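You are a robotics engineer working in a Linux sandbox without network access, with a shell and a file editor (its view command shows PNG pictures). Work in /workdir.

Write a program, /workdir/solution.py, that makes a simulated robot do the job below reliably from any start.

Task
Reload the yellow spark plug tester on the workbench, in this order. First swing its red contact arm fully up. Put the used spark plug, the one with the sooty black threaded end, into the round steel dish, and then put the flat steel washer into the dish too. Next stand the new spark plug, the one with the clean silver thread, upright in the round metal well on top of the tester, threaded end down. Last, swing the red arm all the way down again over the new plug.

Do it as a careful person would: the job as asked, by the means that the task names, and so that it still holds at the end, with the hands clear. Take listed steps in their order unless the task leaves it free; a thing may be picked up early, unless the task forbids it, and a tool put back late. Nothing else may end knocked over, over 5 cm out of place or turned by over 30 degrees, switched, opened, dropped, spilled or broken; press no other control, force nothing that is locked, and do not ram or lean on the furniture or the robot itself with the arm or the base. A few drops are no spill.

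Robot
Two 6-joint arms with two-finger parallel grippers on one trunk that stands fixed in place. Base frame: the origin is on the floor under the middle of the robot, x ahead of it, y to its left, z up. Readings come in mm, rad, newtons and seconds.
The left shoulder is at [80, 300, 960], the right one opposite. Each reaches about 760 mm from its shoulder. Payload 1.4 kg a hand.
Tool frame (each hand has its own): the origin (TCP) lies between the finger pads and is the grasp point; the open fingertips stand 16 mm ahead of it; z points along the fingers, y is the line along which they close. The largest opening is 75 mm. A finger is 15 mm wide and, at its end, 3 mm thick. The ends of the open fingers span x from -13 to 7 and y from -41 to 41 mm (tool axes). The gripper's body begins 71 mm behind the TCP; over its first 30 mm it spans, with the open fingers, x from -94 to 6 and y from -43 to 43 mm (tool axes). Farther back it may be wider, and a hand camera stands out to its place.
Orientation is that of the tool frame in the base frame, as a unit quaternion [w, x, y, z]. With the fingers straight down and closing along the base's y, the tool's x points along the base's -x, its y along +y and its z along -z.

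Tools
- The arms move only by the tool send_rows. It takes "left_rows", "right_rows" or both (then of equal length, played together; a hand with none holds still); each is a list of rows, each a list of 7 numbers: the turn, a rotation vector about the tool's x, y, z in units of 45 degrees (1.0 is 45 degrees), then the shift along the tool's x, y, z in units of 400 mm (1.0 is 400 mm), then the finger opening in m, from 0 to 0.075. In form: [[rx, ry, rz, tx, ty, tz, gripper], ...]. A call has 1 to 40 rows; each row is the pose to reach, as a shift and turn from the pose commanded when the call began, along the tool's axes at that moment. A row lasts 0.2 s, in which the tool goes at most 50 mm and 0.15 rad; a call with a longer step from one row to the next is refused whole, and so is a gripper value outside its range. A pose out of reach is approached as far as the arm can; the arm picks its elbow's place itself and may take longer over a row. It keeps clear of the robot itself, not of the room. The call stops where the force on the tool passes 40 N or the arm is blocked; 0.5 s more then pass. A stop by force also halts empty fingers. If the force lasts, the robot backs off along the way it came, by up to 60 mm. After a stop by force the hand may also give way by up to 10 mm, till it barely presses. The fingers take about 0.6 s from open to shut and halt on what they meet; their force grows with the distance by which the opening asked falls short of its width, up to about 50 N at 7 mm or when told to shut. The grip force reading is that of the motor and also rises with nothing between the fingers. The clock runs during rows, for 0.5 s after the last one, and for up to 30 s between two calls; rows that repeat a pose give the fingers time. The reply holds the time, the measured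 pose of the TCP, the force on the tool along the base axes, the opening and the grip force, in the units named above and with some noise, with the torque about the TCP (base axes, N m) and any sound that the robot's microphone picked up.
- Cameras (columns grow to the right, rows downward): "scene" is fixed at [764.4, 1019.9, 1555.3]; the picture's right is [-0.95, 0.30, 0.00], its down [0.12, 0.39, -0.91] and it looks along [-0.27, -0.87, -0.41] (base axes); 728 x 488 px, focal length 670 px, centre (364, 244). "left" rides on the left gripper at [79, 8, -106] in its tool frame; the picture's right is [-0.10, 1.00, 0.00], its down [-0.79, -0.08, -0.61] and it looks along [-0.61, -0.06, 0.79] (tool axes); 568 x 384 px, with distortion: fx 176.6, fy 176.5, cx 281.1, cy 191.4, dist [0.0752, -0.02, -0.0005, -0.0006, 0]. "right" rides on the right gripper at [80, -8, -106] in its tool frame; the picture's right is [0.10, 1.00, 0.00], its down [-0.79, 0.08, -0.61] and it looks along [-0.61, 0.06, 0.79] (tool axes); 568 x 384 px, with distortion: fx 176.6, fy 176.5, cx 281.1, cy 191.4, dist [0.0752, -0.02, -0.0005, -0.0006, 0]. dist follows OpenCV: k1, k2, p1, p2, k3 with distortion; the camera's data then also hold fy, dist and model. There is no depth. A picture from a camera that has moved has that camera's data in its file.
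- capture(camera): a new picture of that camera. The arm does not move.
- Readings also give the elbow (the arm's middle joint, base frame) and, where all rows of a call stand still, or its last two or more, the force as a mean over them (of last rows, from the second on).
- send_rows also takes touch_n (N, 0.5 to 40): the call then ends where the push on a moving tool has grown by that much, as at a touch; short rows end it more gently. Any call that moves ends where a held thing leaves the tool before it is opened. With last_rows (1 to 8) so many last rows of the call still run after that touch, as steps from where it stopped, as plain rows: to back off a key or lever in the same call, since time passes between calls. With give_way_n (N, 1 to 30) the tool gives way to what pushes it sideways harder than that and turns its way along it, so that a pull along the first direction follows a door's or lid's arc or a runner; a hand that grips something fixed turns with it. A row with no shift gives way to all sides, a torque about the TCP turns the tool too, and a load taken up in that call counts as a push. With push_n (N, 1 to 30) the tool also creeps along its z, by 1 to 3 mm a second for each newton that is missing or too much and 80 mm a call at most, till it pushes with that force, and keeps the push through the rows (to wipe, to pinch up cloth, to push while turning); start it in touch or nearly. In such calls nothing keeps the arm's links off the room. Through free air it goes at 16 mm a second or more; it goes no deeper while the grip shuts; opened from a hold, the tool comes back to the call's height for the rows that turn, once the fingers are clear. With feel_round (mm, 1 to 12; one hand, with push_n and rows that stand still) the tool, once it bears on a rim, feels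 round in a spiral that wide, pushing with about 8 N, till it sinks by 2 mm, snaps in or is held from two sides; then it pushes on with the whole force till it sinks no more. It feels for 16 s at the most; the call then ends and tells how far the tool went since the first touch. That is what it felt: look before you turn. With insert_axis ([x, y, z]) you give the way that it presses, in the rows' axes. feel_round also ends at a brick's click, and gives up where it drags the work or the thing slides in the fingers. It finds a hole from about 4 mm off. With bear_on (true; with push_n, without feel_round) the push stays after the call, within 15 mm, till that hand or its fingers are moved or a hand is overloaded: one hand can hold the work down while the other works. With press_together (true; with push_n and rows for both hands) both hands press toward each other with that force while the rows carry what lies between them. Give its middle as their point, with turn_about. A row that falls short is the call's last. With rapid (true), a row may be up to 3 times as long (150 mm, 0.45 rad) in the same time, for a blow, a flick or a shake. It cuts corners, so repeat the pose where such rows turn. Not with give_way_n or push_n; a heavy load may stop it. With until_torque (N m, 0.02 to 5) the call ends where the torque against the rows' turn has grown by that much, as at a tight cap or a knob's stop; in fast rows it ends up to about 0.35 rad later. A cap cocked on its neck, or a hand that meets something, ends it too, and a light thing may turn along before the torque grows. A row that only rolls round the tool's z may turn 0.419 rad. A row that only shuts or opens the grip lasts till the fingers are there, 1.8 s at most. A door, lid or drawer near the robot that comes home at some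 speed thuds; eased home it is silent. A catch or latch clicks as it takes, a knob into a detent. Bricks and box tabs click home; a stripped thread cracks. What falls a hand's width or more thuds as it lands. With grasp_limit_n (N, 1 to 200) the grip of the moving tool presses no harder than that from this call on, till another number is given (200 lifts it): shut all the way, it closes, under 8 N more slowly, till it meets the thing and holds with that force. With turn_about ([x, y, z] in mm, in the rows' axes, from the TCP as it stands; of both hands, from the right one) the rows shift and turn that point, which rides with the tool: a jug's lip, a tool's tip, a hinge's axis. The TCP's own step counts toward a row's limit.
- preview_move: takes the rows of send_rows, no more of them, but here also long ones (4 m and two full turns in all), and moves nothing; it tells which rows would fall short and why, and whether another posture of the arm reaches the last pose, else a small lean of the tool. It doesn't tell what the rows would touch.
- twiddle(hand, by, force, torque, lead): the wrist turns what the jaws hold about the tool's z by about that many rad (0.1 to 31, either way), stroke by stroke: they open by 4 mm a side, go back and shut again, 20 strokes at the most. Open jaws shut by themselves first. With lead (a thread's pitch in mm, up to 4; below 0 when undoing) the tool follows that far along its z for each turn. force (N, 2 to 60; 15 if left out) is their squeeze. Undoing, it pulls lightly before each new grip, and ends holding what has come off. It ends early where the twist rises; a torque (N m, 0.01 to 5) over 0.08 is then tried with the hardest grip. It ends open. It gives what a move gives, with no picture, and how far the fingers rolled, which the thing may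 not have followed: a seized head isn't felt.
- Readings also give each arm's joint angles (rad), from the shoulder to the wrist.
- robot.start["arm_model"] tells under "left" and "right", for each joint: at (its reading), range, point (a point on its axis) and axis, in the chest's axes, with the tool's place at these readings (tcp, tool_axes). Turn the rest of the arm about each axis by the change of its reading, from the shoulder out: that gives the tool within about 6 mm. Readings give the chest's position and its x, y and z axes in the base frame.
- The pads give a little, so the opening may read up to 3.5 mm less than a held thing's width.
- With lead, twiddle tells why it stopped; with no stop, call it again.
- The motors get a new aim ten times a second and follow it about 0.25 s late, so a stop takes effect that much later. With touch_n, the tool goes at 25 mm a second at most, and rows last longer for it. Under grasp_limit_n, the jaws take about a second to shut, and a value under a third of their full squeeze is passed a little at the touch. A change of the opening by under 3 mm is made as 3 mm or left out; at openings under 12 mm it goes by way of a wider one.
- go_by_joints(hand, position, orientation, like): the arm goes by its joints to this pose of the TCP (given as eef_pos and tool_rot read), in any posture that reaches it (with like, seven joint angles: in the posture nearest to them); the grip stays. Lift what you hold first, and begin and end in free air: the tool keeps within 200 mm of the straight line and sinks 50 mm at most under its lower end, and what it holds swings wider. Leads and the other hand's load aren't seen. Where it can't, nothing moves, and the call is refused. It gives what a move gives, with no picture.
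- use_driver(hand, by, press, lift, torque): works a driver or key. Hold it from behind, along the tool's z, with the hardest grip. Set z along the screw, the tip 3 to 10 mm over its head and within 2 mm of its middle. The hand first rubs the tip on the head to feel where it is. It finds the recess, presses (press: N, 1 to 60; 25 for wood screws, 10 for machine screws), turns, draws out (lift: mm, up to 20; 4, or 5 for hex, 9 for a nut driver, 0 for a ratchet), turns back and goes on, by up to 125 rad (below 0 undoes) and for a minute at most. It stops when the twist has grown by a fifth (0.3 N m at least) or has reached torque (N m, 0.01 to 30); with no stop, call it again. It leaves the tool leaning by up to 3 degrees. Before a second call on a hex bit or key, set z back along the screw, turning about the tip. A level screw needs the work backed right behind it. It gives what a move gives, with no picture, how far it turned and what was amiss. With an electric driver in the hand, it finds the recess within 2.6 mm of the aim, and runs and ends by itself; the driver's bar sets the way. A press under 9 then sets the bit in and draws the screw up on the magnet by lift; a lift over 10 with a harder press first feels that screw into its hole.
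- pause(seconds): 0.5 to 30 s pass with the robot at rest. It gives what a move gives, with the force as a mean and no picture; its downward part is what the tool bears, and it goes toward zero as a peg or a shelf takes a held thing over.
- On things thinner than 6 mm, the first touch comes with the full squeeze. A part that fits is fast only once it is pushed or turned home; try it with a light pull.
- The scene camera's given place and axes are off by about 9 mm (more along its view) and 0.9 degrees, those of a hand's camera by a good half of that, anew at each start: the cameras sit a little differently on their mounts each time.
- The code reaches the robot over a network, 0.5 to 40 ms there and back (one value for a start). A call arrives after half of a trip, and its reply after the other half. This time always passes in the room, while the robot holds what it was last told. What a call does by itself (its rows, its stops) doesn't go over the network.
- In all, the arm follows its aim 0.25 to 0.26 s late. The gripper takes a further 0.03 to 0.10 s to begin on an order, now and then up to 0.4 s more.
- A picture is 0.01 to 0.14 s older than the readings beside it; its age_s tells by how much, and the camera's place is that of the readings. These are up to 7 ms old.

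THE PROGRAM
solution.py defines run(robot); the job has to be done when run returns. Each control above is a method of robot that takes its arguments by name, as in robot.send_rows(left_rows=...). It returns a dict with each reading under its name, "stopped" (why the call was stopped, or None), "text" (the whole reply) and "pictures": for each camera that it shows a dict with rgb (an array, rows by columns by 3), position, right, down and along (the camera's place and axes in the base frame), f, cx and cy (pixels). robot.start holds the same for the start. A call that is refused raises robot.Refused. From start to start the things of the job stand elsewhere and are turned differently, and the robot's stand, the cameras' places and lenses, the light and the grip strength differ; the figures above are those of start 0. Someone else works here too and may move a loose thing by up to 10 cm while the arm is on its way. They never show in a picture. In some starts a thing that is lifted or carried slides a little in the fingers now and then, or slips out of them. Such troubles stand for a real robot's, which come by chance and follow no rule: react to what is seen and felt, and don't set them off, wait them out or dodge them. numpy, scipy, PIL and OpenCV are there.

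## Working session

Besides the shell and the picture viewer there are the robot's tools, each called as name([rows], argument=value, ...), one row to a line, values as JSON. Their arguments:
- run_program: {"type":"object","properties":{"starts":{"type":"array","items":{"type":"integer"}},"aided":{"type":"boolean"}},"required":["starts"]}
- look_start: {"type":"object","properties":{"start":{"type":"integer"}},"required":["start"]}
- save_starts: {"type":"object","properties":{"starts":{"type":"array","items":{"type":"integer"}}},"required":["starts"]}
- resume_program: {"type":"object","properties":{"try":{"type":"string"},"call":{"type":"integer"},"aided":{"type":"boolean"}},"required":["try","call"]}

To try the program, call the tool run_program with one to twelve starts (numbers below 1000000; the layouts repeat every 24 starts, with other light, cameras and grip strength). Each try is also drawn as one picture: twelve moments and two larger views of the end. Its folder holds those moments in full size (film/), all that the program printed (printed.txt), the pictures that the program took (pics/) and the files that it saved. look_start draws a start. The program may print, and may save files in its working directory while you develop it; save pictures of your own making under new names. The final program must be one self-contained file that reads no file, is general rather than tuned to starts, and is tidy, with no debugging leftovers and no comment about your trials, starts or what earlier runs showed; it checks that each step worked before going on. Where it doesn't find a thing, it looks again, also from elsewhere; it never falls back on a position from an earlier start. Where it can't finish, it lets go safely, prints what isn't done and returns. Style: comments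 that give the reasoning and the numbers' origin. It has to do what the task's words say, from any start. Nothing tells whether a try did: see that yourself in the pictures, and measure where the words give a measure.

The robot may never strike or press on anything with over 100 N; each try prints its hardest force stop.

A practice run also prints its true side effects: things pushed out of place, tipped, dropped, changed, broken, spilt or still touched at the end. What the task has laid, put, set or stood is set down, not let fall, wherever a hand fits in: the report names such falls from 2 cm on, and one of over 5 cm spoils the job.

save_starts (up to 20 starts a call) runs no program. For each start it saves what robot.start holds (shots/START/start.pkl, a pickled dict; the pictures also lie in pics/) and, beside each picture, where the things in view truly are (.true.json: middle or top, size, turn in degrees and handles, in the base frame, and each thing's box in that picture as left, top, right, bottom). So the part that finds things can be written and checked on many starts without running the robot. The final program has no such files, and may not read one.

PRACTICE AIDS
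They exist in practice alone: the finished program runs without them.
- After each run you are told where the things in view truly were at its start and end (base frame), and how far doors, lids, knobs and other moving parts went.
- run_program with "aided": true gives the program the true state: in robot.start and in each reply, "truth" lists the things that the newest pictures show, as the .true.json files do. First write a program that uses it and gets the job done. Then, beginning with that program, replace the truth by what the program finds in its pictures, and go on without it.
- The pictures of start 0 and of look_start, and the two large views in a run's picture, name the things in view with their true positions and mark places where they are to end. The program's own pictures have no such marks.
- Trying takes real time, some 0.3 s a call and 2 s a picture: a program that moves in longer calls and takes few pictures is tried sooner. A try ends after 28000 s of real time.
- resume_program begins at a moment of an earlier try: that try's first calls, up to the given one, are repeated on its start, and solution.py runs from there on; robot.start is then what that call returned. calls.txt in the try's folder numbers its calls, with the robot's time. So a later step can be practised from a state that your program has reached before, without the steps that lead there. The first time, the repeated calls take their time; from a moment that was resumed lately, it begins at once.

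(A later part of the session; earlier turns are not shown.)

run_program(starts=[1000,1001,1002,1003,1004,1005,1006,1007,1008,1009,1010,1011])

```text
start 1000: the program ran to its end; ended at 340 s after 153 calls; force stops 0; side effects: none; picture: runs/030_start1000/film.png
truly, at the start (base frame, mm): tester contact arm middle [571.0, 35.0, 1035.0], turned to -4.0 degrees (shut 0.0, open 110.0); sooty spark plug middle [571.0, 90.0, 970.0], turned -180.0 degrees; parts dish middle [534.0, -222.0, 921.0], turned 138.0 degrees; washer middle [459.0, -45.0, 901.0], turned 0.0 degrees; new spark plug middle [596.0, 250.0, 910.0], turned 90.0 degrees; tester well top [571.0, 35.0, 959.0], turned 150.0 degrees; cleaner start key middle [634.0, 445.0, 944.0], slid to -0.0 (shut 0.0, open 2.0); test key middle [598.0, 100.0, 960.0], slid to -0.0 (shut 0.0, open 2.0); spark plug tester middle [580.0, 70.0, 968.0], turned -120.0 degrees; right workbench drawer middle [647.0, 21.0, 778.0], slid to 0.0 (shut 0.0, open 415.0); ultrasonic cleaner middle [723.0, 500.0, 975.0], turned -90.0 degrees; cleaner lid middle [719.0, 500.0, 1054.0], turned to -0.0 degrees (shut 0.0, open 105.0); oil measuring cup middle [800.0, 130.0, 943.0], turned 180.0 degrees; sanding block middle [540.0, 720.0, 915.0], turned -100.0 degrees
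truly, at the end (base frame, mm): tester contact arm middle [571.0, 35.0, 1036.0], turned to -2.2 degrees (shut 0.0, open 110.0); sooty spark plug middle [522.0, -252.0, 924.0], turned 99.0 degrees; parts dish middle [534.0, -222.0, 921.0], turned 138.0 degrees; washer middle [500.0, -215.0, 915.0], turned -35.0 degrees; new spark plug middle [572.0, 35.0, 993.0], turned 104.0 degrees; tester well top [571.0, 34.0, 959.0], turned 150.0 degrees; bench grinder switch middle [685.0, -310.0, 928.0], turned to -7.0 degrees (shut -7.0, open 7.0); cleaner start key middle [634.0, 445.0, 944.0], slid to -0.0 (shut 0.0, open 2.0); test key middle [598.0, 100.0, 960.0], slid to -0.0 (shut 0.0, open 2.0); spark plug tester middle [580.0, 70.0, 968.0], turned -120.0 degrees; bench grinder wheels middle [760.0, -310.0, 1025.0], turned to 0.0 degrees (shut 0.0, open 180.0)
truly, parts that move: tester contact arm turns from 0 (shut) to 110 (open) degrees: -4 at the start, -4 to 110 on the way, -2.2 at the end; cleaner start key slides from 0 (shut) to 2 (open) mm: -0 at the start, -0 to -0 on the way, -0 at the end; test key slides from 0 (shut) to 2 (open) mm: -0 at the start, -0 to -0 on the way, -0 at the end; right workbench drawer slides from 0 (shut) to 415 (open) mm: 0 at the start, 0 to 0 on the way, 0 at the end; cleaner lid turns from 0 (shut) to 105 (open) degrees: -0 at the start, -0 to -0 on the way, -0 at the end; bench grinder switch turns from -7 (shut) to 7 (open) degrees: -7 at the start, -7 to -7 on the way, -7 at the end; bench grinder wheels turns from 0 (shut) to 180 (open) degrees: 0 at the start, 0 to 0 on the way, 0 at the end
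The tester is reloaded.

start 1001: the program ran to its end; ended at 345 s after 155 calls; force stops 0; side effects: none; picture: runs/030_start1001/film.png
truly, at the start (base frame, mm): tester contact arm middle [571.0, -15.0, 1035.0], turned to -4.0 degrees (shut 0.0, open 110.0); sooty spark plug middle [571.0, 40.0, 970.0], turned -180.0 degrees; parts dish middle [542.0, -214.0, 921.0], turned 82.0 degrees; washer middle [553.0, -102.0, 901.0], turned -110.0 degrees; new spark plug middle [596.0, 200.0, 910.0], turned 90.0 degrees; tester well top [571.0, -15.0, 959.0], turned 150.0 degrees; cleaner start key middle [634.0, 395.0, 944.0], slid to -0.0 (shut 0.0, open 2.0); test key middle [598.0, 50.0, 960.0], slid to -0.0 (shut 0.0, open 2.0); spark plug tester middle [580.0, 20.0, 968.0], turned -120.0 degrees; ultrasonic cleaner middle [723.0, 450.0, 975.0], turned -90.0 degrees; bench grinder switch middle [685.0, -360.0, 928.0], turned to -7.0 degrees (shut -7.0, open 7.0); cleaner lid middle [719.0, 450.0, 1054.0], turned to -0.0 degrees (shut 0.0, open 105.0); sanding block middle [540.0, 670.0, 915.0], turned -100.0 degrees; right workbench drawer middle [647.0, -29.0, 778.0], slid to 0.0 (shut 0.0, open 415.0)
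truly, at the end (base frame, mm): tester contact arm middle [571.0, -16.0, 1036.0], turned to -1.8 degrees (shut 0.0, open 110.0); sooty spark plug middle [525.0, -243.0, 924.0], turned 95.0 degrees; parts dish middle [542.0, -214.0, 921.0], turned 82.0 degrees; washer middle [524.0, -196.0, 915.0], turned -134.0 degrees; new spark plug middle [572.0, -15.0, 994.0], turned 83.0 degrees; tester well top [571.0, -16.0, 959.0], turned 150.0 degrees; cleaner start key middle [634.0, 395.0, 944.0], slid to -0.0 (shut 0.0, open 2.0); bench grinder switch middle [685.0, -360.0, 928.0], turned to -7.0 degrees (shut -7.0, open 7.0); test key middle [598.0, 50.0, 960.0], slid to -0.0 (shut 0.0, open 2.0); bench grinder wheels middle [760.0, -360.0, 1025.0], turned to 0.0 degrees (shut 0.0, open 180.0); spark plug tester middle [580.0, 20.0, 968.0], turned -120.0 degrees; cleaner lid middle [719.0, 450.0, 1054.0], turned to -0.0 degrees (shut 0.0, open 105.0); ultrasonic cleaner middle [723.0, 450.0, 975.0], turned -90.0 degrees
truly, parts that move: tester contact arm turns from 0 (shut) to 110 (open) degrees: -4 at the start, -4 to 110 on the way, -1.8 at the end; cleaner start key slides from 0 (shut) to 2 (open) mm: -0 at the start, -0 to -0 on the way, -0 at the end; test key slides from 0 (shut) to 2 (open) mm: -0 at the start, -0 to -0 on the way, -0 at the end; bench grinder switch turns from -7 (shut) to 7 (open) degrees: -7 at the start, -7 to -7 on the way, -7 at the end; cleaner lid turns from 0 (shut) to 105 (open) degrees: -0 at the start, -0 to -0 on the way, -0 at the end; right workbench drawer slides from 0 (shut) to 415 (open) mm: 0 at the start, 0 to 0 on the way, 0 at the end; bench grinder wheels turns from 0 (shut) to 180 (open) degrees: 0 at the start, 0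 to 0 on the way, 0 at the end
The tester is reloaded.

start 1002: the program ran to its end; ended at 558 s after 215 calls; force stops 0; side effects: none; picture: runs/030_start1002/film.png
truly, at the start (base frame, mm): tester contact arm middle [621.0, 35.0, 1035.0], turned to -4.0 degrees (shut 0.0, open 110.0); sooty spark plug middle [621.0, 90.0, 970.0], turned -180.0 degrees; parts dish middle [562.0, -118.0, 921.0], turned 7.0 degrees; washer middle [514.0, 1.0, 901.0], turned 94.0 degrees; new spark plug middle [646.0, 250.0, 910.0], turned 90.0 degrees; tester well top [621.0, 35.0, 959.0], turned 150.0 degrees; cleaner start key middle [684.0, 445.0, 944.0], slid to -0.0 (shut 0.0, open 2.0); test key middle [648.0, 100.0, 960.0], slid to -0.0 (shut 0.0, open 2.0); spark plug tester middle [630.0, 70.0, 968.0], turned -120.0 degrees; bench grinder switch middle [735.0, -310.0, 928.0], turned to -7.0 degrees (shut -7.0, open 7.0); right workbench drawer middle [697.0, 21.0, 778.0], slid to 0.0 (shut 0.0, open 415.0); ultrasonic cleaner middle [773.0, 500.0, 975.0], turned -90.0 degrees; bench grinder wheels middle [810.0, -310.0, 1025.0], turned to 0.0 degrees (shut 0.0, open 180.0)
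truly, at the end (base frame, mm): tester contact arm middle [667.0, 9.0, 1067.0], turned to 110.0 degrees (shut 0.0, open 110.0); sooty spark plug middle [550.0, -144.0, 924.0], turned 90.0 degrees; parts dish middle [562.0, -118.0, 921.0], turned 8.0 degrees; washer middle [541.0, -108.0, 915.0], turned 101.0 degrees; new spark plug middle [508.0, 140.0, 910.0], turned 175.0 degrees; tester well top [622.0, 34.0, 959.0], turned 151.0 degrees; cleaner start key middle [684.0, 445.0, 944.0], slid to -0.0 (shut 0.0, open 2.0); test key middle [648.0, 100.0, 960.0], slid to -0.0 (shut 0.0, open 2.0); spark plug tester middle [631.0, 69.0, 968.0], turned -119.0 degrees; bench grinder switch middle [735.0, -310.0, 928.0], turned to -7.0 degrees (shut -7.0, open 7.0)
truly, parts that move: tester contact arm turns from 0 (shut) to 110 (open) degrees: -4 at the start, -4 to 110 on the way, 110 at the end; cleaner start key slides from 0 (shut) to 2 (open) mm: -0 at the start, -0 to -0 on the way, -0 at the end; test key slides from 0 (shut) to 2 (open) mm: -0 at the start, -0 to -0 on the way, -0 at the end; bench grinder switch turns from -7 (shut) to 7 (open) degrees: -7 at the start, -7 to -7 on the way, -7 at the end; right workbench drawer slides from 0 (shut) to 415 (open) mm: 0 at the start, 0 to 0 on the way, 0 at the end; bench grinder wheels turns from 0 (shut) to 180 (open) degrees: 0 at the start, 0 to 0 on the way, 0 at the end; cleaner lid turns from 0 (shut) to 105 (open) degrees: -0 at the start, -0 to -0 on the way, -0 at the end
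Trying to stand the new plug in the well: the new plug isn't where it was.
Trying to stand the new plug in the well: the new plug isn't where it was.
Trying to stand the new plug in the well: the new plug isn't where it was.
Trying to stand the new plug in the well: the new plug isn't where it was.
Trying to stand the new plug in the well: the new plug isn't properly in the fingers.
Trying to stand the new plug in the well: the new plug isn't properly in the fingers.
Trying to stand the new plug in the well: the new plug isn't where it was.
Trying to stand the new plug in the well: the new plug isn't properly in the fingers.
Trying to stand the new plug in the well: the new plug isn't properly in the fingers.
Trying to stand the new plug in the well: the left hand can't get there with the new plug.
Not done: stand the new plug in the well, swing the red arm down.

start 1003: the program ran to its end; ended at 359 s after 156 calls; force stops 0; side effects: none; picture: runs/030_start1003/film.png
truly, at the start (base frame, mm): tester contact arm middle [621.0, -15.0, 1035.0], turned to -4.0 degrees (shut 0.0, open 110.0); sooty spark plug middle [621.0, 40.0, 970.0], turned -180.0 degrees; parts dish middle [618.0, -267.0, 921.0], turned -142.0 degrees; washer middle [597.0, -111.0, 901.0], turned 7.0 degrees; new spark plug middle [646.0, 200.0, 910.0], turned 90.0 degrees; tester well top [621.0, -15.0, 959.0], turned 150.0 degrees; cleaner start key middle [684.0, 395.0, 944.0], slid to -0.0 (shut 0.0, open 2.0); bench grinder switch middle [735.0, -360.0, 928.0], turned to -7.0 degrees (shut -7.0, open 7.0); test key middle [648.0, 50.0, 960.0], slid to -0.0 (shut 0.0, open 2.0); spark plug tester middle [630.0, 20.0, 968.0], turned -120.0 degrees; ultrasonic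 cleaner middle [773.0, 450.0, 975.0], turned -90.0 degrees; sanding block middle [590.0, 670.0, 915.0], turned -100.0 degrees; right workbench drawer middle [697.0, -29.0, 778.0], slid to 0.0 (shut 0.0, open 415.0); cleaner lid middle [769.0, 450.0, 1054.0], turned to -0.0 degrees (shut 0.0, open 105.0); bench grinder wheels middle [810.0, -360.0, 1025.0], turned to 0.0 degrees (shut 0.0, open 180.0)
truly, at the end (base frame, mm): tester contact arm middle [621.0, -15.0, 1036.0], turned to -1.8 degrees (shut 0.0, open 110.0); sooty spark plug middle [604.0, -294.0, 924.0], turned 97.0 degrees; parts dish middle [618.0, -267.0, 921.0], turned -142.0 degrees; washer middle [596.0, -245.0, 915.0], turned -39.0 degrees; new spark plug middle [622.0, -15.0, 994.0], turned 97.0 degrees; tester well top [621.0, -15.0, 959.0], turned 150.0 degrees; cleaner start key middle [684.0, 395.0, 944.0], slid to -0.0 (shut 0.0, open 2.0); test key middle [648.0, 50.0, 960.0], slid to -0.0 (shut 0.0, open 2.0); sanding block middle [590.0, 670.0, 915.0], turned -100.0 degrees
truly, parts that move: tester contact arm turns from 0 (shut) to 110 (open) degrees: -4 at the start, -4 to 110 on the way, -1.8 at the end; cleaner start key slides from 0 (shut) to 2 (open) mm: -0 at the start, -0 to -0 on the way, -0 at the end; bench grinder switch turns from -7 (shut) to 7 (open) degrees: -7 at the start, -7 to -7 on the way, -7 at the end; test key slides from 0 (shut) to 2 (open) mm: -0 at the start, -0 to -0 on the way, -0 at the end; right workbench drawer slides from 0 (shut) to 415 (open) mm: 0 at the start, 0 to 0 on the way, 0 at the end; cleaner lid turns from 0 (shut) to 105 (open) degrees: -0 at the start, -0 to -0 on the way, -0 at the end; bench grinder wheels turns from 0 (shut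) to 180 (open) degrees: 0 at the start, 0 to 0 on the way, 0 at the end
Trying to put the used plug into the dish: the used plug isn't where it was.
The tester is reloaded.

start 1004: the program ran to its end; ended at 355 s after 155 calls; force stops 0; side effects: none; picture: runs/030_start1004/film.png
truly, at the start (base frame, mm): tester contact arm middle [571.0, -65.0, 1035.0], turned to -4.0 degrees (shut 0.0, open 110.0); sooty spark plug middle [571.0, -10.0, 970.0], turned -180.0 degrees; parts dish middle [534.0, -239.0, 921.0], turned 168.0 degrees; washer middle [470.0, -80.0, 901.0], turned 12.0 degrees; new spark plug middle [596.0, 150.0, 910.0], turned 90.0 degrees; tester well top [571.0, -65.0, 959.0], turned 150.0 degrees; cleaner start key middle [634.0, 345.0, 944.0], slid to -0.0 (shut 0.0, open 2.0); ultrasonic cleaner middle [723.0, 400.0, 975.0], turned -90.0 degrees; sanding block middle [540.0, 620.0, 915.0], turned -100.0 degrees; test key middle [598.0, 0.0, 960.0], slid to -0.0 (shut 0.0, open 2.0); cleaner lid middle [719.0, 400.0, 1054.0], turned to -0.0 degrees (shut 0.0, open 105.0); spark plug tester middle [580.0, -30.0, 968.0], turned -120.0 degrees; right workbench drawer middle [647.0, -79.0, 778.0], slid to 0.0 (shut 0.0, open 415.0)
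truly, at the end (base frame, mm): tester contact arm middle [570.0, -66.0, 1036.0], turned to -1.7 degrees (shut 0.0, open 110.0); sooty spark plug middle [524.0, -267.0, 924.0], turned 98.0 degrees; parts dish middle [534.0, -239.0, 921.0], turned 168.0 degrees; washer middle [495.0, -227.0, 915.0], turned -32.0 degrees; new spark plug middle [571.0, -65.0, 994.0], turned 81.0 degrees; tester well top [570.0, -66.0, 959.0], turned 150.0 degrees; cleaner start key middle [634.0, 345.0, 944.0], slid to -0.0 (shut 0.0, open 2.0); bench grinder switch middle [685.0, -410.0, 928.0], turned to -7.0 degrees (shut -7.0, open 7.0); cleaner lid middle [719.0, 400.0, 1054.0], turned to -0.0 degrees (shut 0.0, open 105.0); spark plug tester middle [579.0, -30.0, 968.0], turned -120.0 degrees; ultrasonic cleaner middle [723.0, 400.0, 975.0], turned -90.0 degrees; test key middle [597.0, 0.0, 960.0], slid to -0.0 (shut 0.0, open 2.0); bench grinder wheels middle [760.0, -410.0, 1025.0], turned to 0.0 degrees (shut 0.0, open 180.0)
truly, parts that move: tester contact arm turns from 0 (shut) to 110 (open) degrees: -4 at the start, -4 to 110 on the way, -1.7 at the end; cleaner start key slides from 0 (shut) to 2 (open) mm: -0 at the start, -0 to -0 on the way, -0 at the end; test key slides from 0 (shut) to 2 (open) mm: -0 at the start, -0 to -0 on the way, -0 at the end; cleaner lid turns from 0 (shut) to 105 (open) degrees: -0 at the start, -0 to -0 on the way, -0 at the end; right workbench drawer slides from 0 (shut) to 415 (open) mm: 0 at the start, 0 to 0 on the way, 0 at the end; bench grinder switch turns from -7 (shut) to 7 (open) degrees: -7 at the start, -7 to -7 on the way, -7 at the end; bench grinder wheels turns from 0 (shut) to 180 (open) degrees: 0 at the start, 0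 to 0 on the way, 0 at the end
Trying to stand the new plug in the well: the new plug isn't where it was.
The tester is reloaded.

start 1005: the program ran to its end; ended at 349 s after 156 calls; force stops 0; side effects: none; picture: runs/030_start1005/film.png
truly, at the start (base frame, mm): tester contact arm middle [571.0, 35.0, 1035.0], turned to -4.0 degrees (shut 0.0, open 110.0); sooty spark plug middle [571.0, 90.0, 970.0], turned -180.0 degrees; parts dish middle [567.0, -224.0, 921.0], turned 20.0 degrees; washer middle [460.0, -71.0, 901.0], turned 164.0 degrees; new spark plug middle [596.0, 250.0, 910.0], turned 90.0 degrees; tester well top [571.0, 35.0, 959.0], turned 150.0 degrees; cleaner start key middle [634.0, 445.0, 944.0], slid to -0.0 (shut 0.0, open 2.0); bench grinder switch middle [685.0, -310.0, 928.0], turned to -7.0 degrees (shut -7.0, open 7.0); test key middle [598.0, 100.0, 960.0], slid to -0.0 (shut 0.0, open 2.0); spark plug tester middle [580.0, 70.0, 968.0], turned -120.0 degrees; bench grinder wheels middle [760.0, -310.0, 1025.0], turned to 0.0 degrees (shut 0.0, open 180.0); right workbench drawer middle [647.0, 21.0, 778.0], slid to 0.0 (shut 0.0, open 415.0); ultrasonic cleaner middle [723.0, 500.0, 975.0], turned -90.0 degrees; cleaner lid middle [719.0, 500.0, 1054.0], turned to -0.0 degrees (shut 0.0, open 105.0); oil measuring cup middle [800.0, 130.0, 943.0], turned 180.0 degrees
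truly, at the end (base frame, mm): tester contact arm middle [571.0, 35.0, 1036.0], turned to -1.8 degrees (shut 0.0, open 110.0); sooty spark plug middle [546.0, -252.0, 924.0], turned 85.0 degrees; parts dish middle [567.0, -224.0, 921.0], turned 20.0 degrees; washer middle [544.0, -200.0, 915.0], turned 164.0 degrees; new spark plug middle [573.0, 35.0, 994.0], turned 79.0 degrees; tester well top [572.0, 34.0, 959.0], turned 150.0 degrees; cleaner start key middle [634.0, 445.0, 944.0], slid to -0.0 (shut 0.0, open 2.0); test key middle [598.0, 100.0, 960.0], slid to -0.0 (shut 0.0, open 2.0); spark plug tester middle [580.0, 70.0, 968.0], turned -120.0 degrees; bench grinder switch middle [685.0, -310.0, 928.0], turned to -7.0 degrees (shut -7.0, open 7.0); cleaner lid middle [719.0, 500.0, 1054.0], turned to -0.0 degrees (shut 0.0, open 105.0); ultrasonic cleaner middle [723.0, 500.0, 975.0], turned -90.0 degrees
truly, parts that move: tester contact arm turns from 0 (shut) to 110 (open) degrees: -4 at the start, -4 to 110 on the way, -1.8 at the end; cleaner start key slides from 0 (shut) to 2 (open) mm: -0 at the start, -0 to -0 on the way, -0 at the end; bench grinder switch turns from -7 (shut) to 7 (open) degrees: -7 at the start, -7 to -7 on the way, -7 at the end; test key slides from 0 (shut) to 2 (open) mm: -0 at the start, -0 to -0 on the way, -0 at the end; bench grinder wheels turns from 0 (shut) to 180 (open) degrees: 0 at the start, 0 to 0 on the way, 0 at the end; right workbench drawer slides from 0 (shut) to 415 (open) mm: 0 at the start, 0 to 0 on the way, 0 at the end; cleaner lid turns from 0 (shut) to 105 (open) degrees: -0 at the start, -0 to -0 on the way, -0 at the end
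The tester is reloaded.

start 1006: the program ran to its end; ended at 348 s after 156 calls; force stops 0; side effects: none; picture: runs/030_start1006/film.png
truly, at the start (base frame, mm): tester contact arm middle [571.0, -15.0, 1035.0], turned to -4.0 degrees (shut 0.0, open 110.0); sooty spark plug middle [571.0, 40.0, 970.0], turned -180.0 degrees; parts dish middle [515.0, -303.0, 921.0], turned 175.0 degrees; washer middle [467.0, -85.0, 901.0], turned 97.0 degrees; new spark plug middle [596.0, 200.0, 910.0], turned 90.0 degrees; tester well top [571.0, -15.0, 959.0], turned 150.0 degrees; cleaner start key middle [634.0, 395.0, 944.0], slid to -0.0 (shut 0.0, open 2.0); test key middle [598.0, 50.0, 960.0], slid to -0.0 (shut 0.0, open 2.0); spark plug tester middle [580.0, 20.0, 968.0], turned -120.0 degrees; ultrasonic cleaner middle [723.0, 450.0, 975.0], turned -90.0 degrees; cleaner lid middle [719.0, 450.0, 1054.0], turned to -0.0 degrees (shut 0.0, open 105.0); right workbench drawer middle [647.0, -29.0, 778.0], slid to 0.0 (shut 0.0, open 415.0)
truly, at the end (base frame, mm): tester contact arm middle [572.0, -16.0, 1036.0], turned to -2.0 degrees (shut 0.0, open 110.0); sooty spark plug middle [499.0, -328.0, 924.0], turned 95.0 degrees; parts dish middle [515.0, -303.0, 921.0], turned 175.0 degrees; washer middle [493.0, -278.0, 915.0], turned 65.0 degrees; new spark plug middle [573.0, -15.0, 994.0], turned 78.0 degrees; tester well top [572.0, -16.0, 959.0], turned 150.0 degrees; cleaner start key middle [634.0, 395.0, 944.0], slid to -0.0 (shut 0.0, open 2.0); cleaner lid middle [719.0, 450.0, 1054.0], turned to -0.0 degrees (shut 0.0, open 105.0); bench grinder switch middle [685.0, -360.0, 928.0], turned to -7.0 degrees (shut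 -7.0, open 7.0); test key middle [598.0, 50.0, 960.0], slid to -0.0 (shut 0.0, open 2.0); ultrasonic cleaner middle [723.0, 450.0, 975.0], turned -90.0 degrees; spark plug tester middle [581.0, 20.0, 968.0], turned -120.0 degrees
truly, parts that move: tester contact arm turns from 0 (shut) to 110 (open) degrees: -4 at the start, -4 to 110 on the way, -2 at the end; cleaner start key slides from 0 (shut) to 2 (open) mm: -0 at the start, -0 to -0 on the way, -0 at the end; test key slides from 0 (shut) to 2 (open) mm: -0 at the start, -0 to -0 on the way, -0 at the end; cleaner lid turns from 0 (shut) to 105 (open) degrees: -0 at the start, -0 to -0 on the way, -0 at the end; right workbench drawer slides from 0 (shut) to 415 (open) mm: 0 at the start, 0 to 0 on the way, 0 at the end; bench grinder switch turns from -7 (shut) to 7 (open) degrees: -7 at the start, -7 to -7 on the way, -7 at the end; bench grinder wheels turns from 0 (shut) to 180 (open) degrees: 0 at the start, 0 to 0 on the way, 0 at the end
The tester is reloaded.

start 1007: the program ran to its end; ended at 337 s after 148 calls; force stops 0; side effects: washer was let fall 2 cm into its place; picture: runs/030_start1007/film.png
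truly, at the start (base frame, mm): tester contact arm middle [571.0, -65.0, 1035.0], turned to -4.0 degrees (shut 0.0, open 110.0); sooty spark plug middle [571.0, -10.0, 970.0], turned -180.0 degrees; parts dish middle [550.0, -328.0, 921.0], turned -80.0 degrees; washer middle [620.0, -205.0, 901.0], turned -178.0 degrees; new spark plug middle [596.0, 150.0, 910.0], turned 90.0 degrees; tester well top [571.0, -65.0, 959.0], turned 150.0 degrees; cleaner start key middle [634.0, 345.0, 944.0], slid to -0.0 (shut 0.0, open 2.0); ultrasonic cleaner middle [723.0, 400.0, 975.0], turned -90.0 degrees; sanding block middle [540.0, 620.0, 915.0], turned -100.0 degrees; test key middle [598.0, 0.0, 960.0], slid to -0.0 (shut 0.0, open 2.0); cleaner lid middle [719.0, 400.0, 1054.0], turned to -0.0 degrees (shut 0.0, open 105.0); spark plug tester middle [580.0, -30.0, 968.0], turned -120.0 degrees; bench grinder switch middle [685.0, -410.0, 928.0], turned to -7.0 degrees (shut -7.0, open 7.0); right workbench drawer middle [647.0, -79.0, 778.0], slid to 0.0 (shut 0.0, open 415.0)
truly, at the end (base frame, mm): tester contact arm middle [571.0, -65.0, 1036.0], turned to -1.9 degrees (shut 0.0, open 110.0); sooty spark plug middle [540.0, -354.0, 924.0], turned 102.0 degrees; parts dish middle [550.0, -328.0, 921.0], turned -80.0 degrees; washer middle [517.0, -299.0, 915.0], turned 107.0 degrees; new spark plug middle [572.0, -65.0, 994.0], turned 88.0 degrees; tester well top [571.0, -66.0, 959.0], turned 150.0 degrees; cleaner start key middle [634.0, 345.0, 944.0], slid to -0.0 (shut 0.0, open 2.0); bench grinder switch middle [685.0, -410.0, 928.0], turned to -7.0 degrees (shut -7.0, open 7.0); cleaner lid middle [719.0, 400.0, 1054.0], turned to -0.0 degrees (shut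 0.0, open 105.0); spark plug tester middle [580.0, -30.0, 968.0], turned -120.0 degrees; ultrasonic cleaner middle [723.0, 400.0, 975.0], turned -90.0 degrees; bench grinder wheels middle [760.0, -410.0, 1025.0], turned to 0.0 degrees (shut 0.0, open 180.0); test key middle [598.0, 0.0, 960.0], slid to -0.0 (shut 0.0, open 2.0)
truly, parts that move: tester contact arm turns from 0 (shut) to 110 (open) degrees: -4 at the start, -4 to 110 on the way, -1.9 at the end; cleaner start key slides from 0 (shut) to 2 (open) mm: -0 at the start, -0 to -0 on the way, -0 at the end; test key slides from 0 (shut) to 2 (open) mm: -0 at the start, -0 to -0 on the way, -0 at the end; cleaner lid turns from 0 (shut) to 105 (open) degrees: -0 at the start, -0 to -0 on the way, -0 at the end; bench grinder switch turns from -7 (shut) to 7 (open) degrees: -7 at the start, -7 to -7 on the way, -7 at the end; right workbench drawer slides from 0 (shut) to 415 (open) mm: 0 at the start, 0 to 0 on the way, 0 at the end; bench grinder wheels turns from 0 (shut) to 180 (open) degrees: 0 at the start, 0 to 0 on the way, 0 at the end
Trying to put the washer into the dish: the washer slipped out of the fingers.
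The tester is reloaded.

start 1008: the program ran to its end; ended at 354 s after 155 calls; force stops 0; side effects: none; picture: runs/030_start1008/film.png
truly, at the start (base frame, mm): tester contact arm middle [571.0, -15.0, 1035.0], turned to -4.0 degrees (shut 0.0, open 110.0); sooty spark plug middle [571.0, 40.0, 970.0], turned -180.0 degrees; parts dish middle [534.0, -321.0, 921.0], turned -129.0 degrees; washer middle [467.0, -13.0, 901.0], turned -138.0 degrees; new spark plug middle [596.0, 200.0, 910.0], turned 90.0 degrees; tester well top [571.0, -15.0, 959.0], turned 150.0 degrees; cleaner start key middle [634.0, 395.0, 944.0], slid to -0.0 (shut 0.0, open 2.0); test key middle [598.0, 50.0, 960.0], slid to -0.0 (shut 0.0, open 2.0); spark plug tester middle [580.0, 20.0, 968.0], turned -120.0 degrees; ultrasonic cleaner middle [723.0, 450.0, 975.0], turned -90.0 degrees; cleaner lid middle [719.0, 450.0, 1054.0], turned to -0.0 degrees (shut 0.0, open 105.0); sanding block middle [540.0, 670.0, 915.0], turned -100.0 degrees; right workbench drawer middle [647.0, -29.0, 778.0], slid to 0.0 (shut 0.0, open 415.0)
truly, at the end (base frame, mm): tester contact arm middle [572.0, -16.0, 1036.0], turned to -2.1 degrees (shut 0.0, open 110.0); sooty spark plug middle [519.0, -344.0, 924.0], turned 99.0 degrees; parts dish middle [534.0, -321.0, 921.0], turned -129.0 degrees; washer middle [499.0, -310.0, 915.0], turned 177.0 degrees; new spark plug middle [573.0, -16.0, 994.0], turned 81.0 degrees; tester well top [572.0, -16.0, 959.0], turned 150.0 degrees; cleaner start key middle [634.0, 395.0, 944.0], slid to -0.0 (shut 0.0, open 2.0); bench grinder switch middle [685.0, -360.0, 928.0], turned to -7.0 degrees (shut -7.0, open 7.0);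 test key middle [598.0, 50.0, 960.0], slid to -0.0 (shut 0.0, open 2.0); cleaner lid middle [719.0, 450.0, 1054.0], turned to -0.0 degrees (shut 0.0, open 105.0); spark plug tester middle [580.0, 20.0, 968.0], turned -120.0 degrees; ultrasonic cleaner middle [723.0, 450.0, 975.0], turned -90.0 degrees; bench grinder wheels middle [760.0, -360.0, 1025.0], turned to 0.0 degrees (shut 0.0, open 180.0)
truly, parts that move: tester contact arm turns from 0 (shut) to 110 (open) degrees: -4 at the start, -4 to 110 on the way, -2.1 at the end; cleaner start key slides from 0 (shut) to 2 (open) mm: -0 at the start, -0 to -0 on the way, -0 at the end; test key slides from 0 (shut) to 2 (open) mm: -0 at the start, -0 to -0 on the way, -0 at the end; cleaner lid turns from 0 (shut) to 105 (open) degrees: -0 at the start, -0 to -0 on the way, -0 at the end; right workbench drawer slides from 0 (shut) to 415 (open) mm: 0 at the start, 0 to 0 on the way, 0 at the end; bench grinder switch turns from -7 (shut) to 7 (open) degrees: -7 at the start, -7 to -7 on the way, -7 at the end; bench grinder wheels turns from 0 (shut) to 180 (open) degrees: 0 at the start, 0 to 0 on the way, 0 at the end
The tester is reloaded.

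start 1009: the program ran to its end; ended at 348 s after 155 calls; force stops 0; side effects: none; picture: runs/030_start1009/film.png
truly, at the start (base frame, mm): tester contact arm middle [571.0, 35.0, 1035.0], turned to -4.0 degrees (shut 0.0, open 110.0); sooty spark plug middle [571.0, 90.0, 970.0], turned -180.0 degrees; parts dish middle [565.0, -166.0, 921.0], turned -77.0 degrees; washer middle [464.0, 20.0, 901.0], turned -124.0 degrees; new spark plug middle [596.0, 250.0, 910.0], turned 90.0 degrees; tester well top [571.0, 35.0, 959.0], turned 150.0 degrees; cleaner start key middle [634.0, 445.0, 944.0], slid to -0.0 (shut 0.0, open 2.0); bench grinder switch middle [685.0, -310.0, 928.0], turned to -7.0 degrees (shut -7.0, open 7.0); test key middle [598.0, 100.0, 960.0], slid to -0.0 (shut 0.0, open 2.0); spark plug tester middle [580.0, 70.0, 968.0], turned -120.0 degrees; right workbench drawer middle [647.0, 21.0, 778.0], slid to 0.0 (shut 0.0, open 415.0); bench grinder wheels middle [760.0, -310.0, 1025.0], turned to 0.0 degrees (shut 0.0, open 180.0); ultrasonic cleaner middle [723.0, 500.0, 975.0], turned -90.0 degrees; cleaner lid middle [719.0, 500.0, 1054.0], turned to -0.0 degrees (shut 0.0, open 105.0); oil measuring cup middle [800.0, 130.0, 943.0], turned 180.0 degrees
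truly, at the end (base frame, mm): tester contact arm middle [572.0, 34.0, 1036.0], turned to -1.9 degrees (shut 0.0, open 110.0); sooty spark plug middle [548.0, -193.0, 924.0], turned 92.0 degrees; parts dish middle [565.0, -166.0, 921.0], turned -77.0 degrees; washer middle [540.0, -154.0, 915.0], turned -108.0 degrees; new spark plug middle [571.0, 34.0, 994.0], turned 81.0 degrees; tester well top [572.0, 34.0, 959.0], turned 150.0 degrees; cleaner start key middle [634.0, 445.0, 944.0], slid to -0.0 (shut 0.0, open 2.0); test key middle [598.0, 100.0, 960.0], slid to -0.0 (shut 0.0, open 2.0); spark plug tester middle [580.0, 70.0, 968.0], turned -120.0 degrees; bench grinder switch middle [685.0, -310.0, 928.0], turned to -7.0 degrees (shut -7.0, open 7.0); cleaner lid middle [719.0, 500.0, 1054.0], turned to -0.0 degrees (shut 0.0, open 105.0); ultrasonic cleaner middle [723.0, 500.0, 975.0], turned -90.0 degrees
truly, parts that move: tester contact arm turns from 0 (shut) to 110 (open) degrees: -4 at the start, -4 to 110 on the way, -1.9 at the end; cleaner start key slides from 0 (shut) to 2 (open) mm: -0 at the start, -0 to -0 on the way, -0 at the end; bench grinder switch turns from -7 (shut) to 7 (open) degrees: -7 at the start, -7 to -7 on the way, -7 at the end; test key slides from 0 (shut) to 2 (open) mm: -0 at the start, -0 to -0 on the way, -0 at the end; right workbench drawer slides from 0 (shut) to 415 (open) mm: 0 at the start, 0 to 0 on the way, 0 at the end; bench grinder wheels turns from 0 (shut) to 180 (open) degrees: 0 at the start, 0 to 0 on the way, 0 at the end; cleaner lid turns from 0 (shut) to 105 (open) degrees: -0 at the start, -0 to -0 on the way, -0 at the end
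The tester is reloaded.

start 1010: the program ran to its end; ended at 925 s after 368 calls; force stops 0; side effects: none; picture: runs/030_start1010/film.png
truly, at the start (base frame, mm): tester contact arm middle [571.0, -65.0, 1035.0], turned to -4.0 degrees (shut 0.0, open 110.0); sooty spark plug middle [571.0, -10.0, 970.0], turned -180.0 degrees; parts dish middle [633.0, -286.0, 921.0], turned -70.0 degrees; washer middle [463.0, -187.0, 901.0], turned 94.0 degrees; new spark plug middle [596.0, 150.0, 910.0], turned 90.0 degrees; tester well top [571.0, -65.0, 959.0], turned 150.0 degrees; spark plug tester middle [580.0, -30.0, 968.0], turned -120.0 degrees; ultrasonic cleaner middle [723.0, 400.0, 975.0], turned -90.0 degrees; sanding block middle [540.0, 620.0, 915.0], turned -100.0 degrees; right workbench drawer middle [647.0, -79.0, 778.0], slid to 0.0 (shut 0.0, open 415.0); test key middle [598.0, 0.0, 960.0], slid to -0.0 (shut 0.0, open 2.0); cleaner lid middle [719.0, 400.0, 1054.0], turned to -0.0 degrees (shut 0.0, open 105.0); bench grinder wheels middle [760.0, -410.0, 1025.0], turned to 0.0 degrees (shut 0.0, open 180.0)
truly, at the end (base frame, mm): tester contact arm middle [571.0, -65.0, 1036.0], turned to -1.9 degrees (shut 0.0, open 110.0); sooty spark plug middle [619.0, -303.0, 924.0], turned -80.0 degrees; parts dish middle [631.0, -279.0, 921.0], turned -67.0 degrees; washer middle [607.0, -256.0, 915.0], turned 88.0 degrees; new spark plug middle [572.0, -65.0, 994.0], turned 99.0 degrees; tester well top [571.0, -65.0, 959.0], turned 150.0 degrees; cleaner start key middle [634.0, 345.0, 944.0], slid to -0.0 (shut 0.0, open 2.0); bench grinder switch middle [685.0, -410.0, 928.0], turned to -7.0 degrees (shut -7.0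, open 7.0); spark plug tester middle [580.0, -30.0, 968.0], turned -120.0 degrees; cleaner lid middle [719.0, 400.0, 1054.0], turned to -0.0 degrees (shut 0.0, open 105.0); bench grinder wheels middle [760.0, -410.0, 1025.0], turned to 0.0 degrees (shut 0.0, open 180.0); ultrasonic cleaner middle [723.0, 400.0, 975.0], turned -90.0 degrees; test key middle [598.0, 0.0, 960.0], slid to -0.0 (shut 0.0, open 2.0)
truly, parts that move: tester contact arm turns from 0 (shut) to 110 (open) degrees: -4 at the start, -4 to 110 on the way, -1.9 at the end; right workbench drawer slides from 0 (shut) to 415 (open) mm: 0 at the start, 0 to 0 on the way, 0 at the end; test key slides from 0 (shut) to 2 (open) mm: -0 at the start, -0 to -0 on the way, -0 at the end; cleaner lid turns from 0 (shut) to 105 (open) degrees: -0 at the start, -0 to -0 on the way, -0 at the end; bench grinder wheels turns from 0 (shut) to 180 (open) degrees: 0 at the start, 0 to 0 on the way, 0 at the end; cleaner start key slides from 0 (shut) to 2 (open) mm: -0 at the start, -0 to -0 on the way, -0 at the end; bench grinder switch turns from -7 (shut) to 7 (open) degrees: -7 at the start, -7 to -7 on the way, -7 at the end
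Trying to put the used plug into the dish: the used plug isn't where it was.
Trying to put the used plug into the dish: the used plug isn't where it was.
Trying to put the used plug into the dish: the used plug isn't where it was.
Trying to put the used plug into the dish: the dish isn't where it was.
Trying to put the used plug into the dish: the dish isn't to be seen.
Trying to put the used plug into the dish: the used plug isn't to be seen.
Trying to put the used plug into the dish: the used plug isn't where it was.
Trying to put the used plug into the dish: the used plug isn't where it was.
Trying to put the used plug into the dish: the used plug slipped out of the fingers.
The tester is reloaded.

start 1011: the program ran to its end; ended at 346 s after 155 calls; force stops 0; side effects: none; picture: runs/030_start1011/film.png
truly, at the start (base frame, mm): tester contact arm middle [571.0, -15.0, 1035.0], turned to -4.0 degrees (shut 0.0, open 110.0); sooty spark plug middle [571.0, 40.0, 970.0], turned -180.0 degrees; parts dish middle [630.0, -223.0, 921.0], turned 17.0 degrees; washer middle [479.0, -187.0, 901.0], turned -176.0 degrees; new spark plug middle [596.0, 200.0, 910.0], turned 90.0 degrees; tester well top [571.0, -15.0, 959.0], turned 150.0 degrees; cleaner start key middle [634.0, 395.0, 944.0], slid to -0.0 (shut 0.0, open 2.0); bench grinder switch middle [685.0, -360.0, 928.0], turned to -7.0 degrees (shut -7.0, open 7.0); test key middle [598.0, 50.0, 960.0], slid to -0.0 (shut 0.0, open 2.0); spark plug tester middle [580.0, 20.0, 968.0], turned -120.0 degrees; ultrasonic cleaner middle [723.0, 450.0, 975.0], turned -90.0 degrees; right workbench drawer middle [647.0, -29.0, 778.0], slid to 0.0 (shut 0.0, open 415.0); bench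 grinder wheels middle [760.0, -360.0, 1025.0], turned to 0.0 degrees (shut 0.0, open 180.0); cleaner lid middle [719.0, 450.0, 1054.0], turned to -0.0 degrees (shut 0.0, open 105.0); sanding block middle [540.0, 670.0, 915.0], turned -100.0 degrees
truly, at the end (base frame, mm): tester contact arm middle [572.0, -15.0, 1036.0], turned to -2.0 degrees (shut 0.0, open 110.0); sooty spark plug middle [618.0, -247.0, 924.0], turned 102.0 degrees; parts dish middle [630.0, -223.0, 921.0], turned 17.0 degrees; washer middle [596.0, -211.0, 915.0], turned -164.0 degrees; new spark plug middle [571.0, -16.0, 994.0], turned 86.0 degrees; tester well top [572.0, -15.0, 959.0], turned 150.0 degrees; cleaner start key middle [634.0, 395.0, 944.0], slid to -0.0 (shut 0.0, open 2.0); bench grinder switch middle [685.0, -360.0, 928.0], turned to -7.0 degrees (shut -7.0, open 7.0); cleaner lid middle [719.0, 450.0, 1054.0], turned to -0.0 degrees (shut 0.0, open 105.0); test key middle [598.0, 50.0, 960.0], slid to -0.0 (shut 0.0, open 2.0); ultrasonic cleaner middle [723.0, 450.0, 975.0], turned -90.0 degrees; spark plug tester middle [580.0, 20.0, 968.0], turned -120.0 degrees
truly, parts that move: tester contact arm turns from 0 (shut) to 110 (open) degrees: -4 at the start, -4 to 110 on the way, -2 at the end; cleaner start key slides from 0 (shut) to 2 (open) mm: -0 at the start, -0 to -0 on the way, -0 at the end; bench grinder switch turns from -7 (shut) to 7 (open) degrees: -7 at the start, -7 to -7 on the way, -7 at the end; test key slides from 0 (shut) to 2 (open) mm: -0 at the start, -0 to -0 on the way, -0 at the end; right workbench drawer slides from 0 (shut) to 415 (open) mm: 0 at the start, 0 to 0 on the way, 0 at the end; bench grinder wheels turns from 0 (shut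) to 180 (open) degrees: 0 at the start, 0 to 0 on the way, 0 at the end; cleaner lid turns from 0 (shut) to 105 (open) degrees: -0 at the start, -0 to -0 on the way, -0 at the end
Trying to stand the new plug in the well: the new plug isn't where it was.
The tester is reloaded.
```

```bash
cd /workdir && md5sum solution.py final_a.py.bak && wc -l src/* && cat runs/030_start1002/printed.txt && ls runs/030_start1002/pics | wc -l && cat runs/030_start1010/printed.txt
```

```text
4d89bc4a3ba0d194c810f95ede9b3f6e  solution.py
4d89bc4a3ba0d194c810f95ede9b3f6e  final_a.py.bak
   132 src/p1_base.py
   235 src/p2_view.py
   254 src/p3_arm.py
   130 src/p4_things.py
   346 src/p5_loose.py
   329 src/p6_bench.py
   596 src/p7_job.py
  2022 total
Trying to stand the new plug in the well: the new plug isn't where it was.
Trying to stand the new plug in the well: the new plug isn't where it was.
Trying to stand the new plug in the well: the new plug isn't where it was.
Trying to stand the new plug in the well: the new plug isn't where it was.
Trying to stand the new plug in the well: the new plug isn't properly in the fingers.
Trying to stand the new plug in the well: the new plug isn't properly in the fingers.
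Trying to stand the new plug in the well: the new plug isn't where it was.
Trying to stand the new plug in the well: the new plug isn't properly in the fingers.
Trying to stand the new plug in the well: the new plug isn't properly in the fingers.
Trying to stand the new plug in the well: the left hand can't get there with the new plug.
Not done: stand the new plug in the well, swing the red arm down.
110
Trying to put the used plug into the dish: the used plug isn't where it was.
Trying to put the used plug into the dish: the used plug isn't where it was.
Trying to put the used plug into the dish: the used plug isn't where it was.
Trying to put the used plug into the dish: the dish isn't where it was.
Trying to put the used plug into the dish: the dish isn't to be seen.
Trying to put the used plug into the dish: the used plug isn't to be seen.
Trying to put the used plug into the dish: the used plug isn't where it was.
Trying to put the used plug into the dish: the used plug isn't where it was.
Trying to put the used plug into the dish: the used plug slipped out of the fingers.
The tester is reloaded.
```

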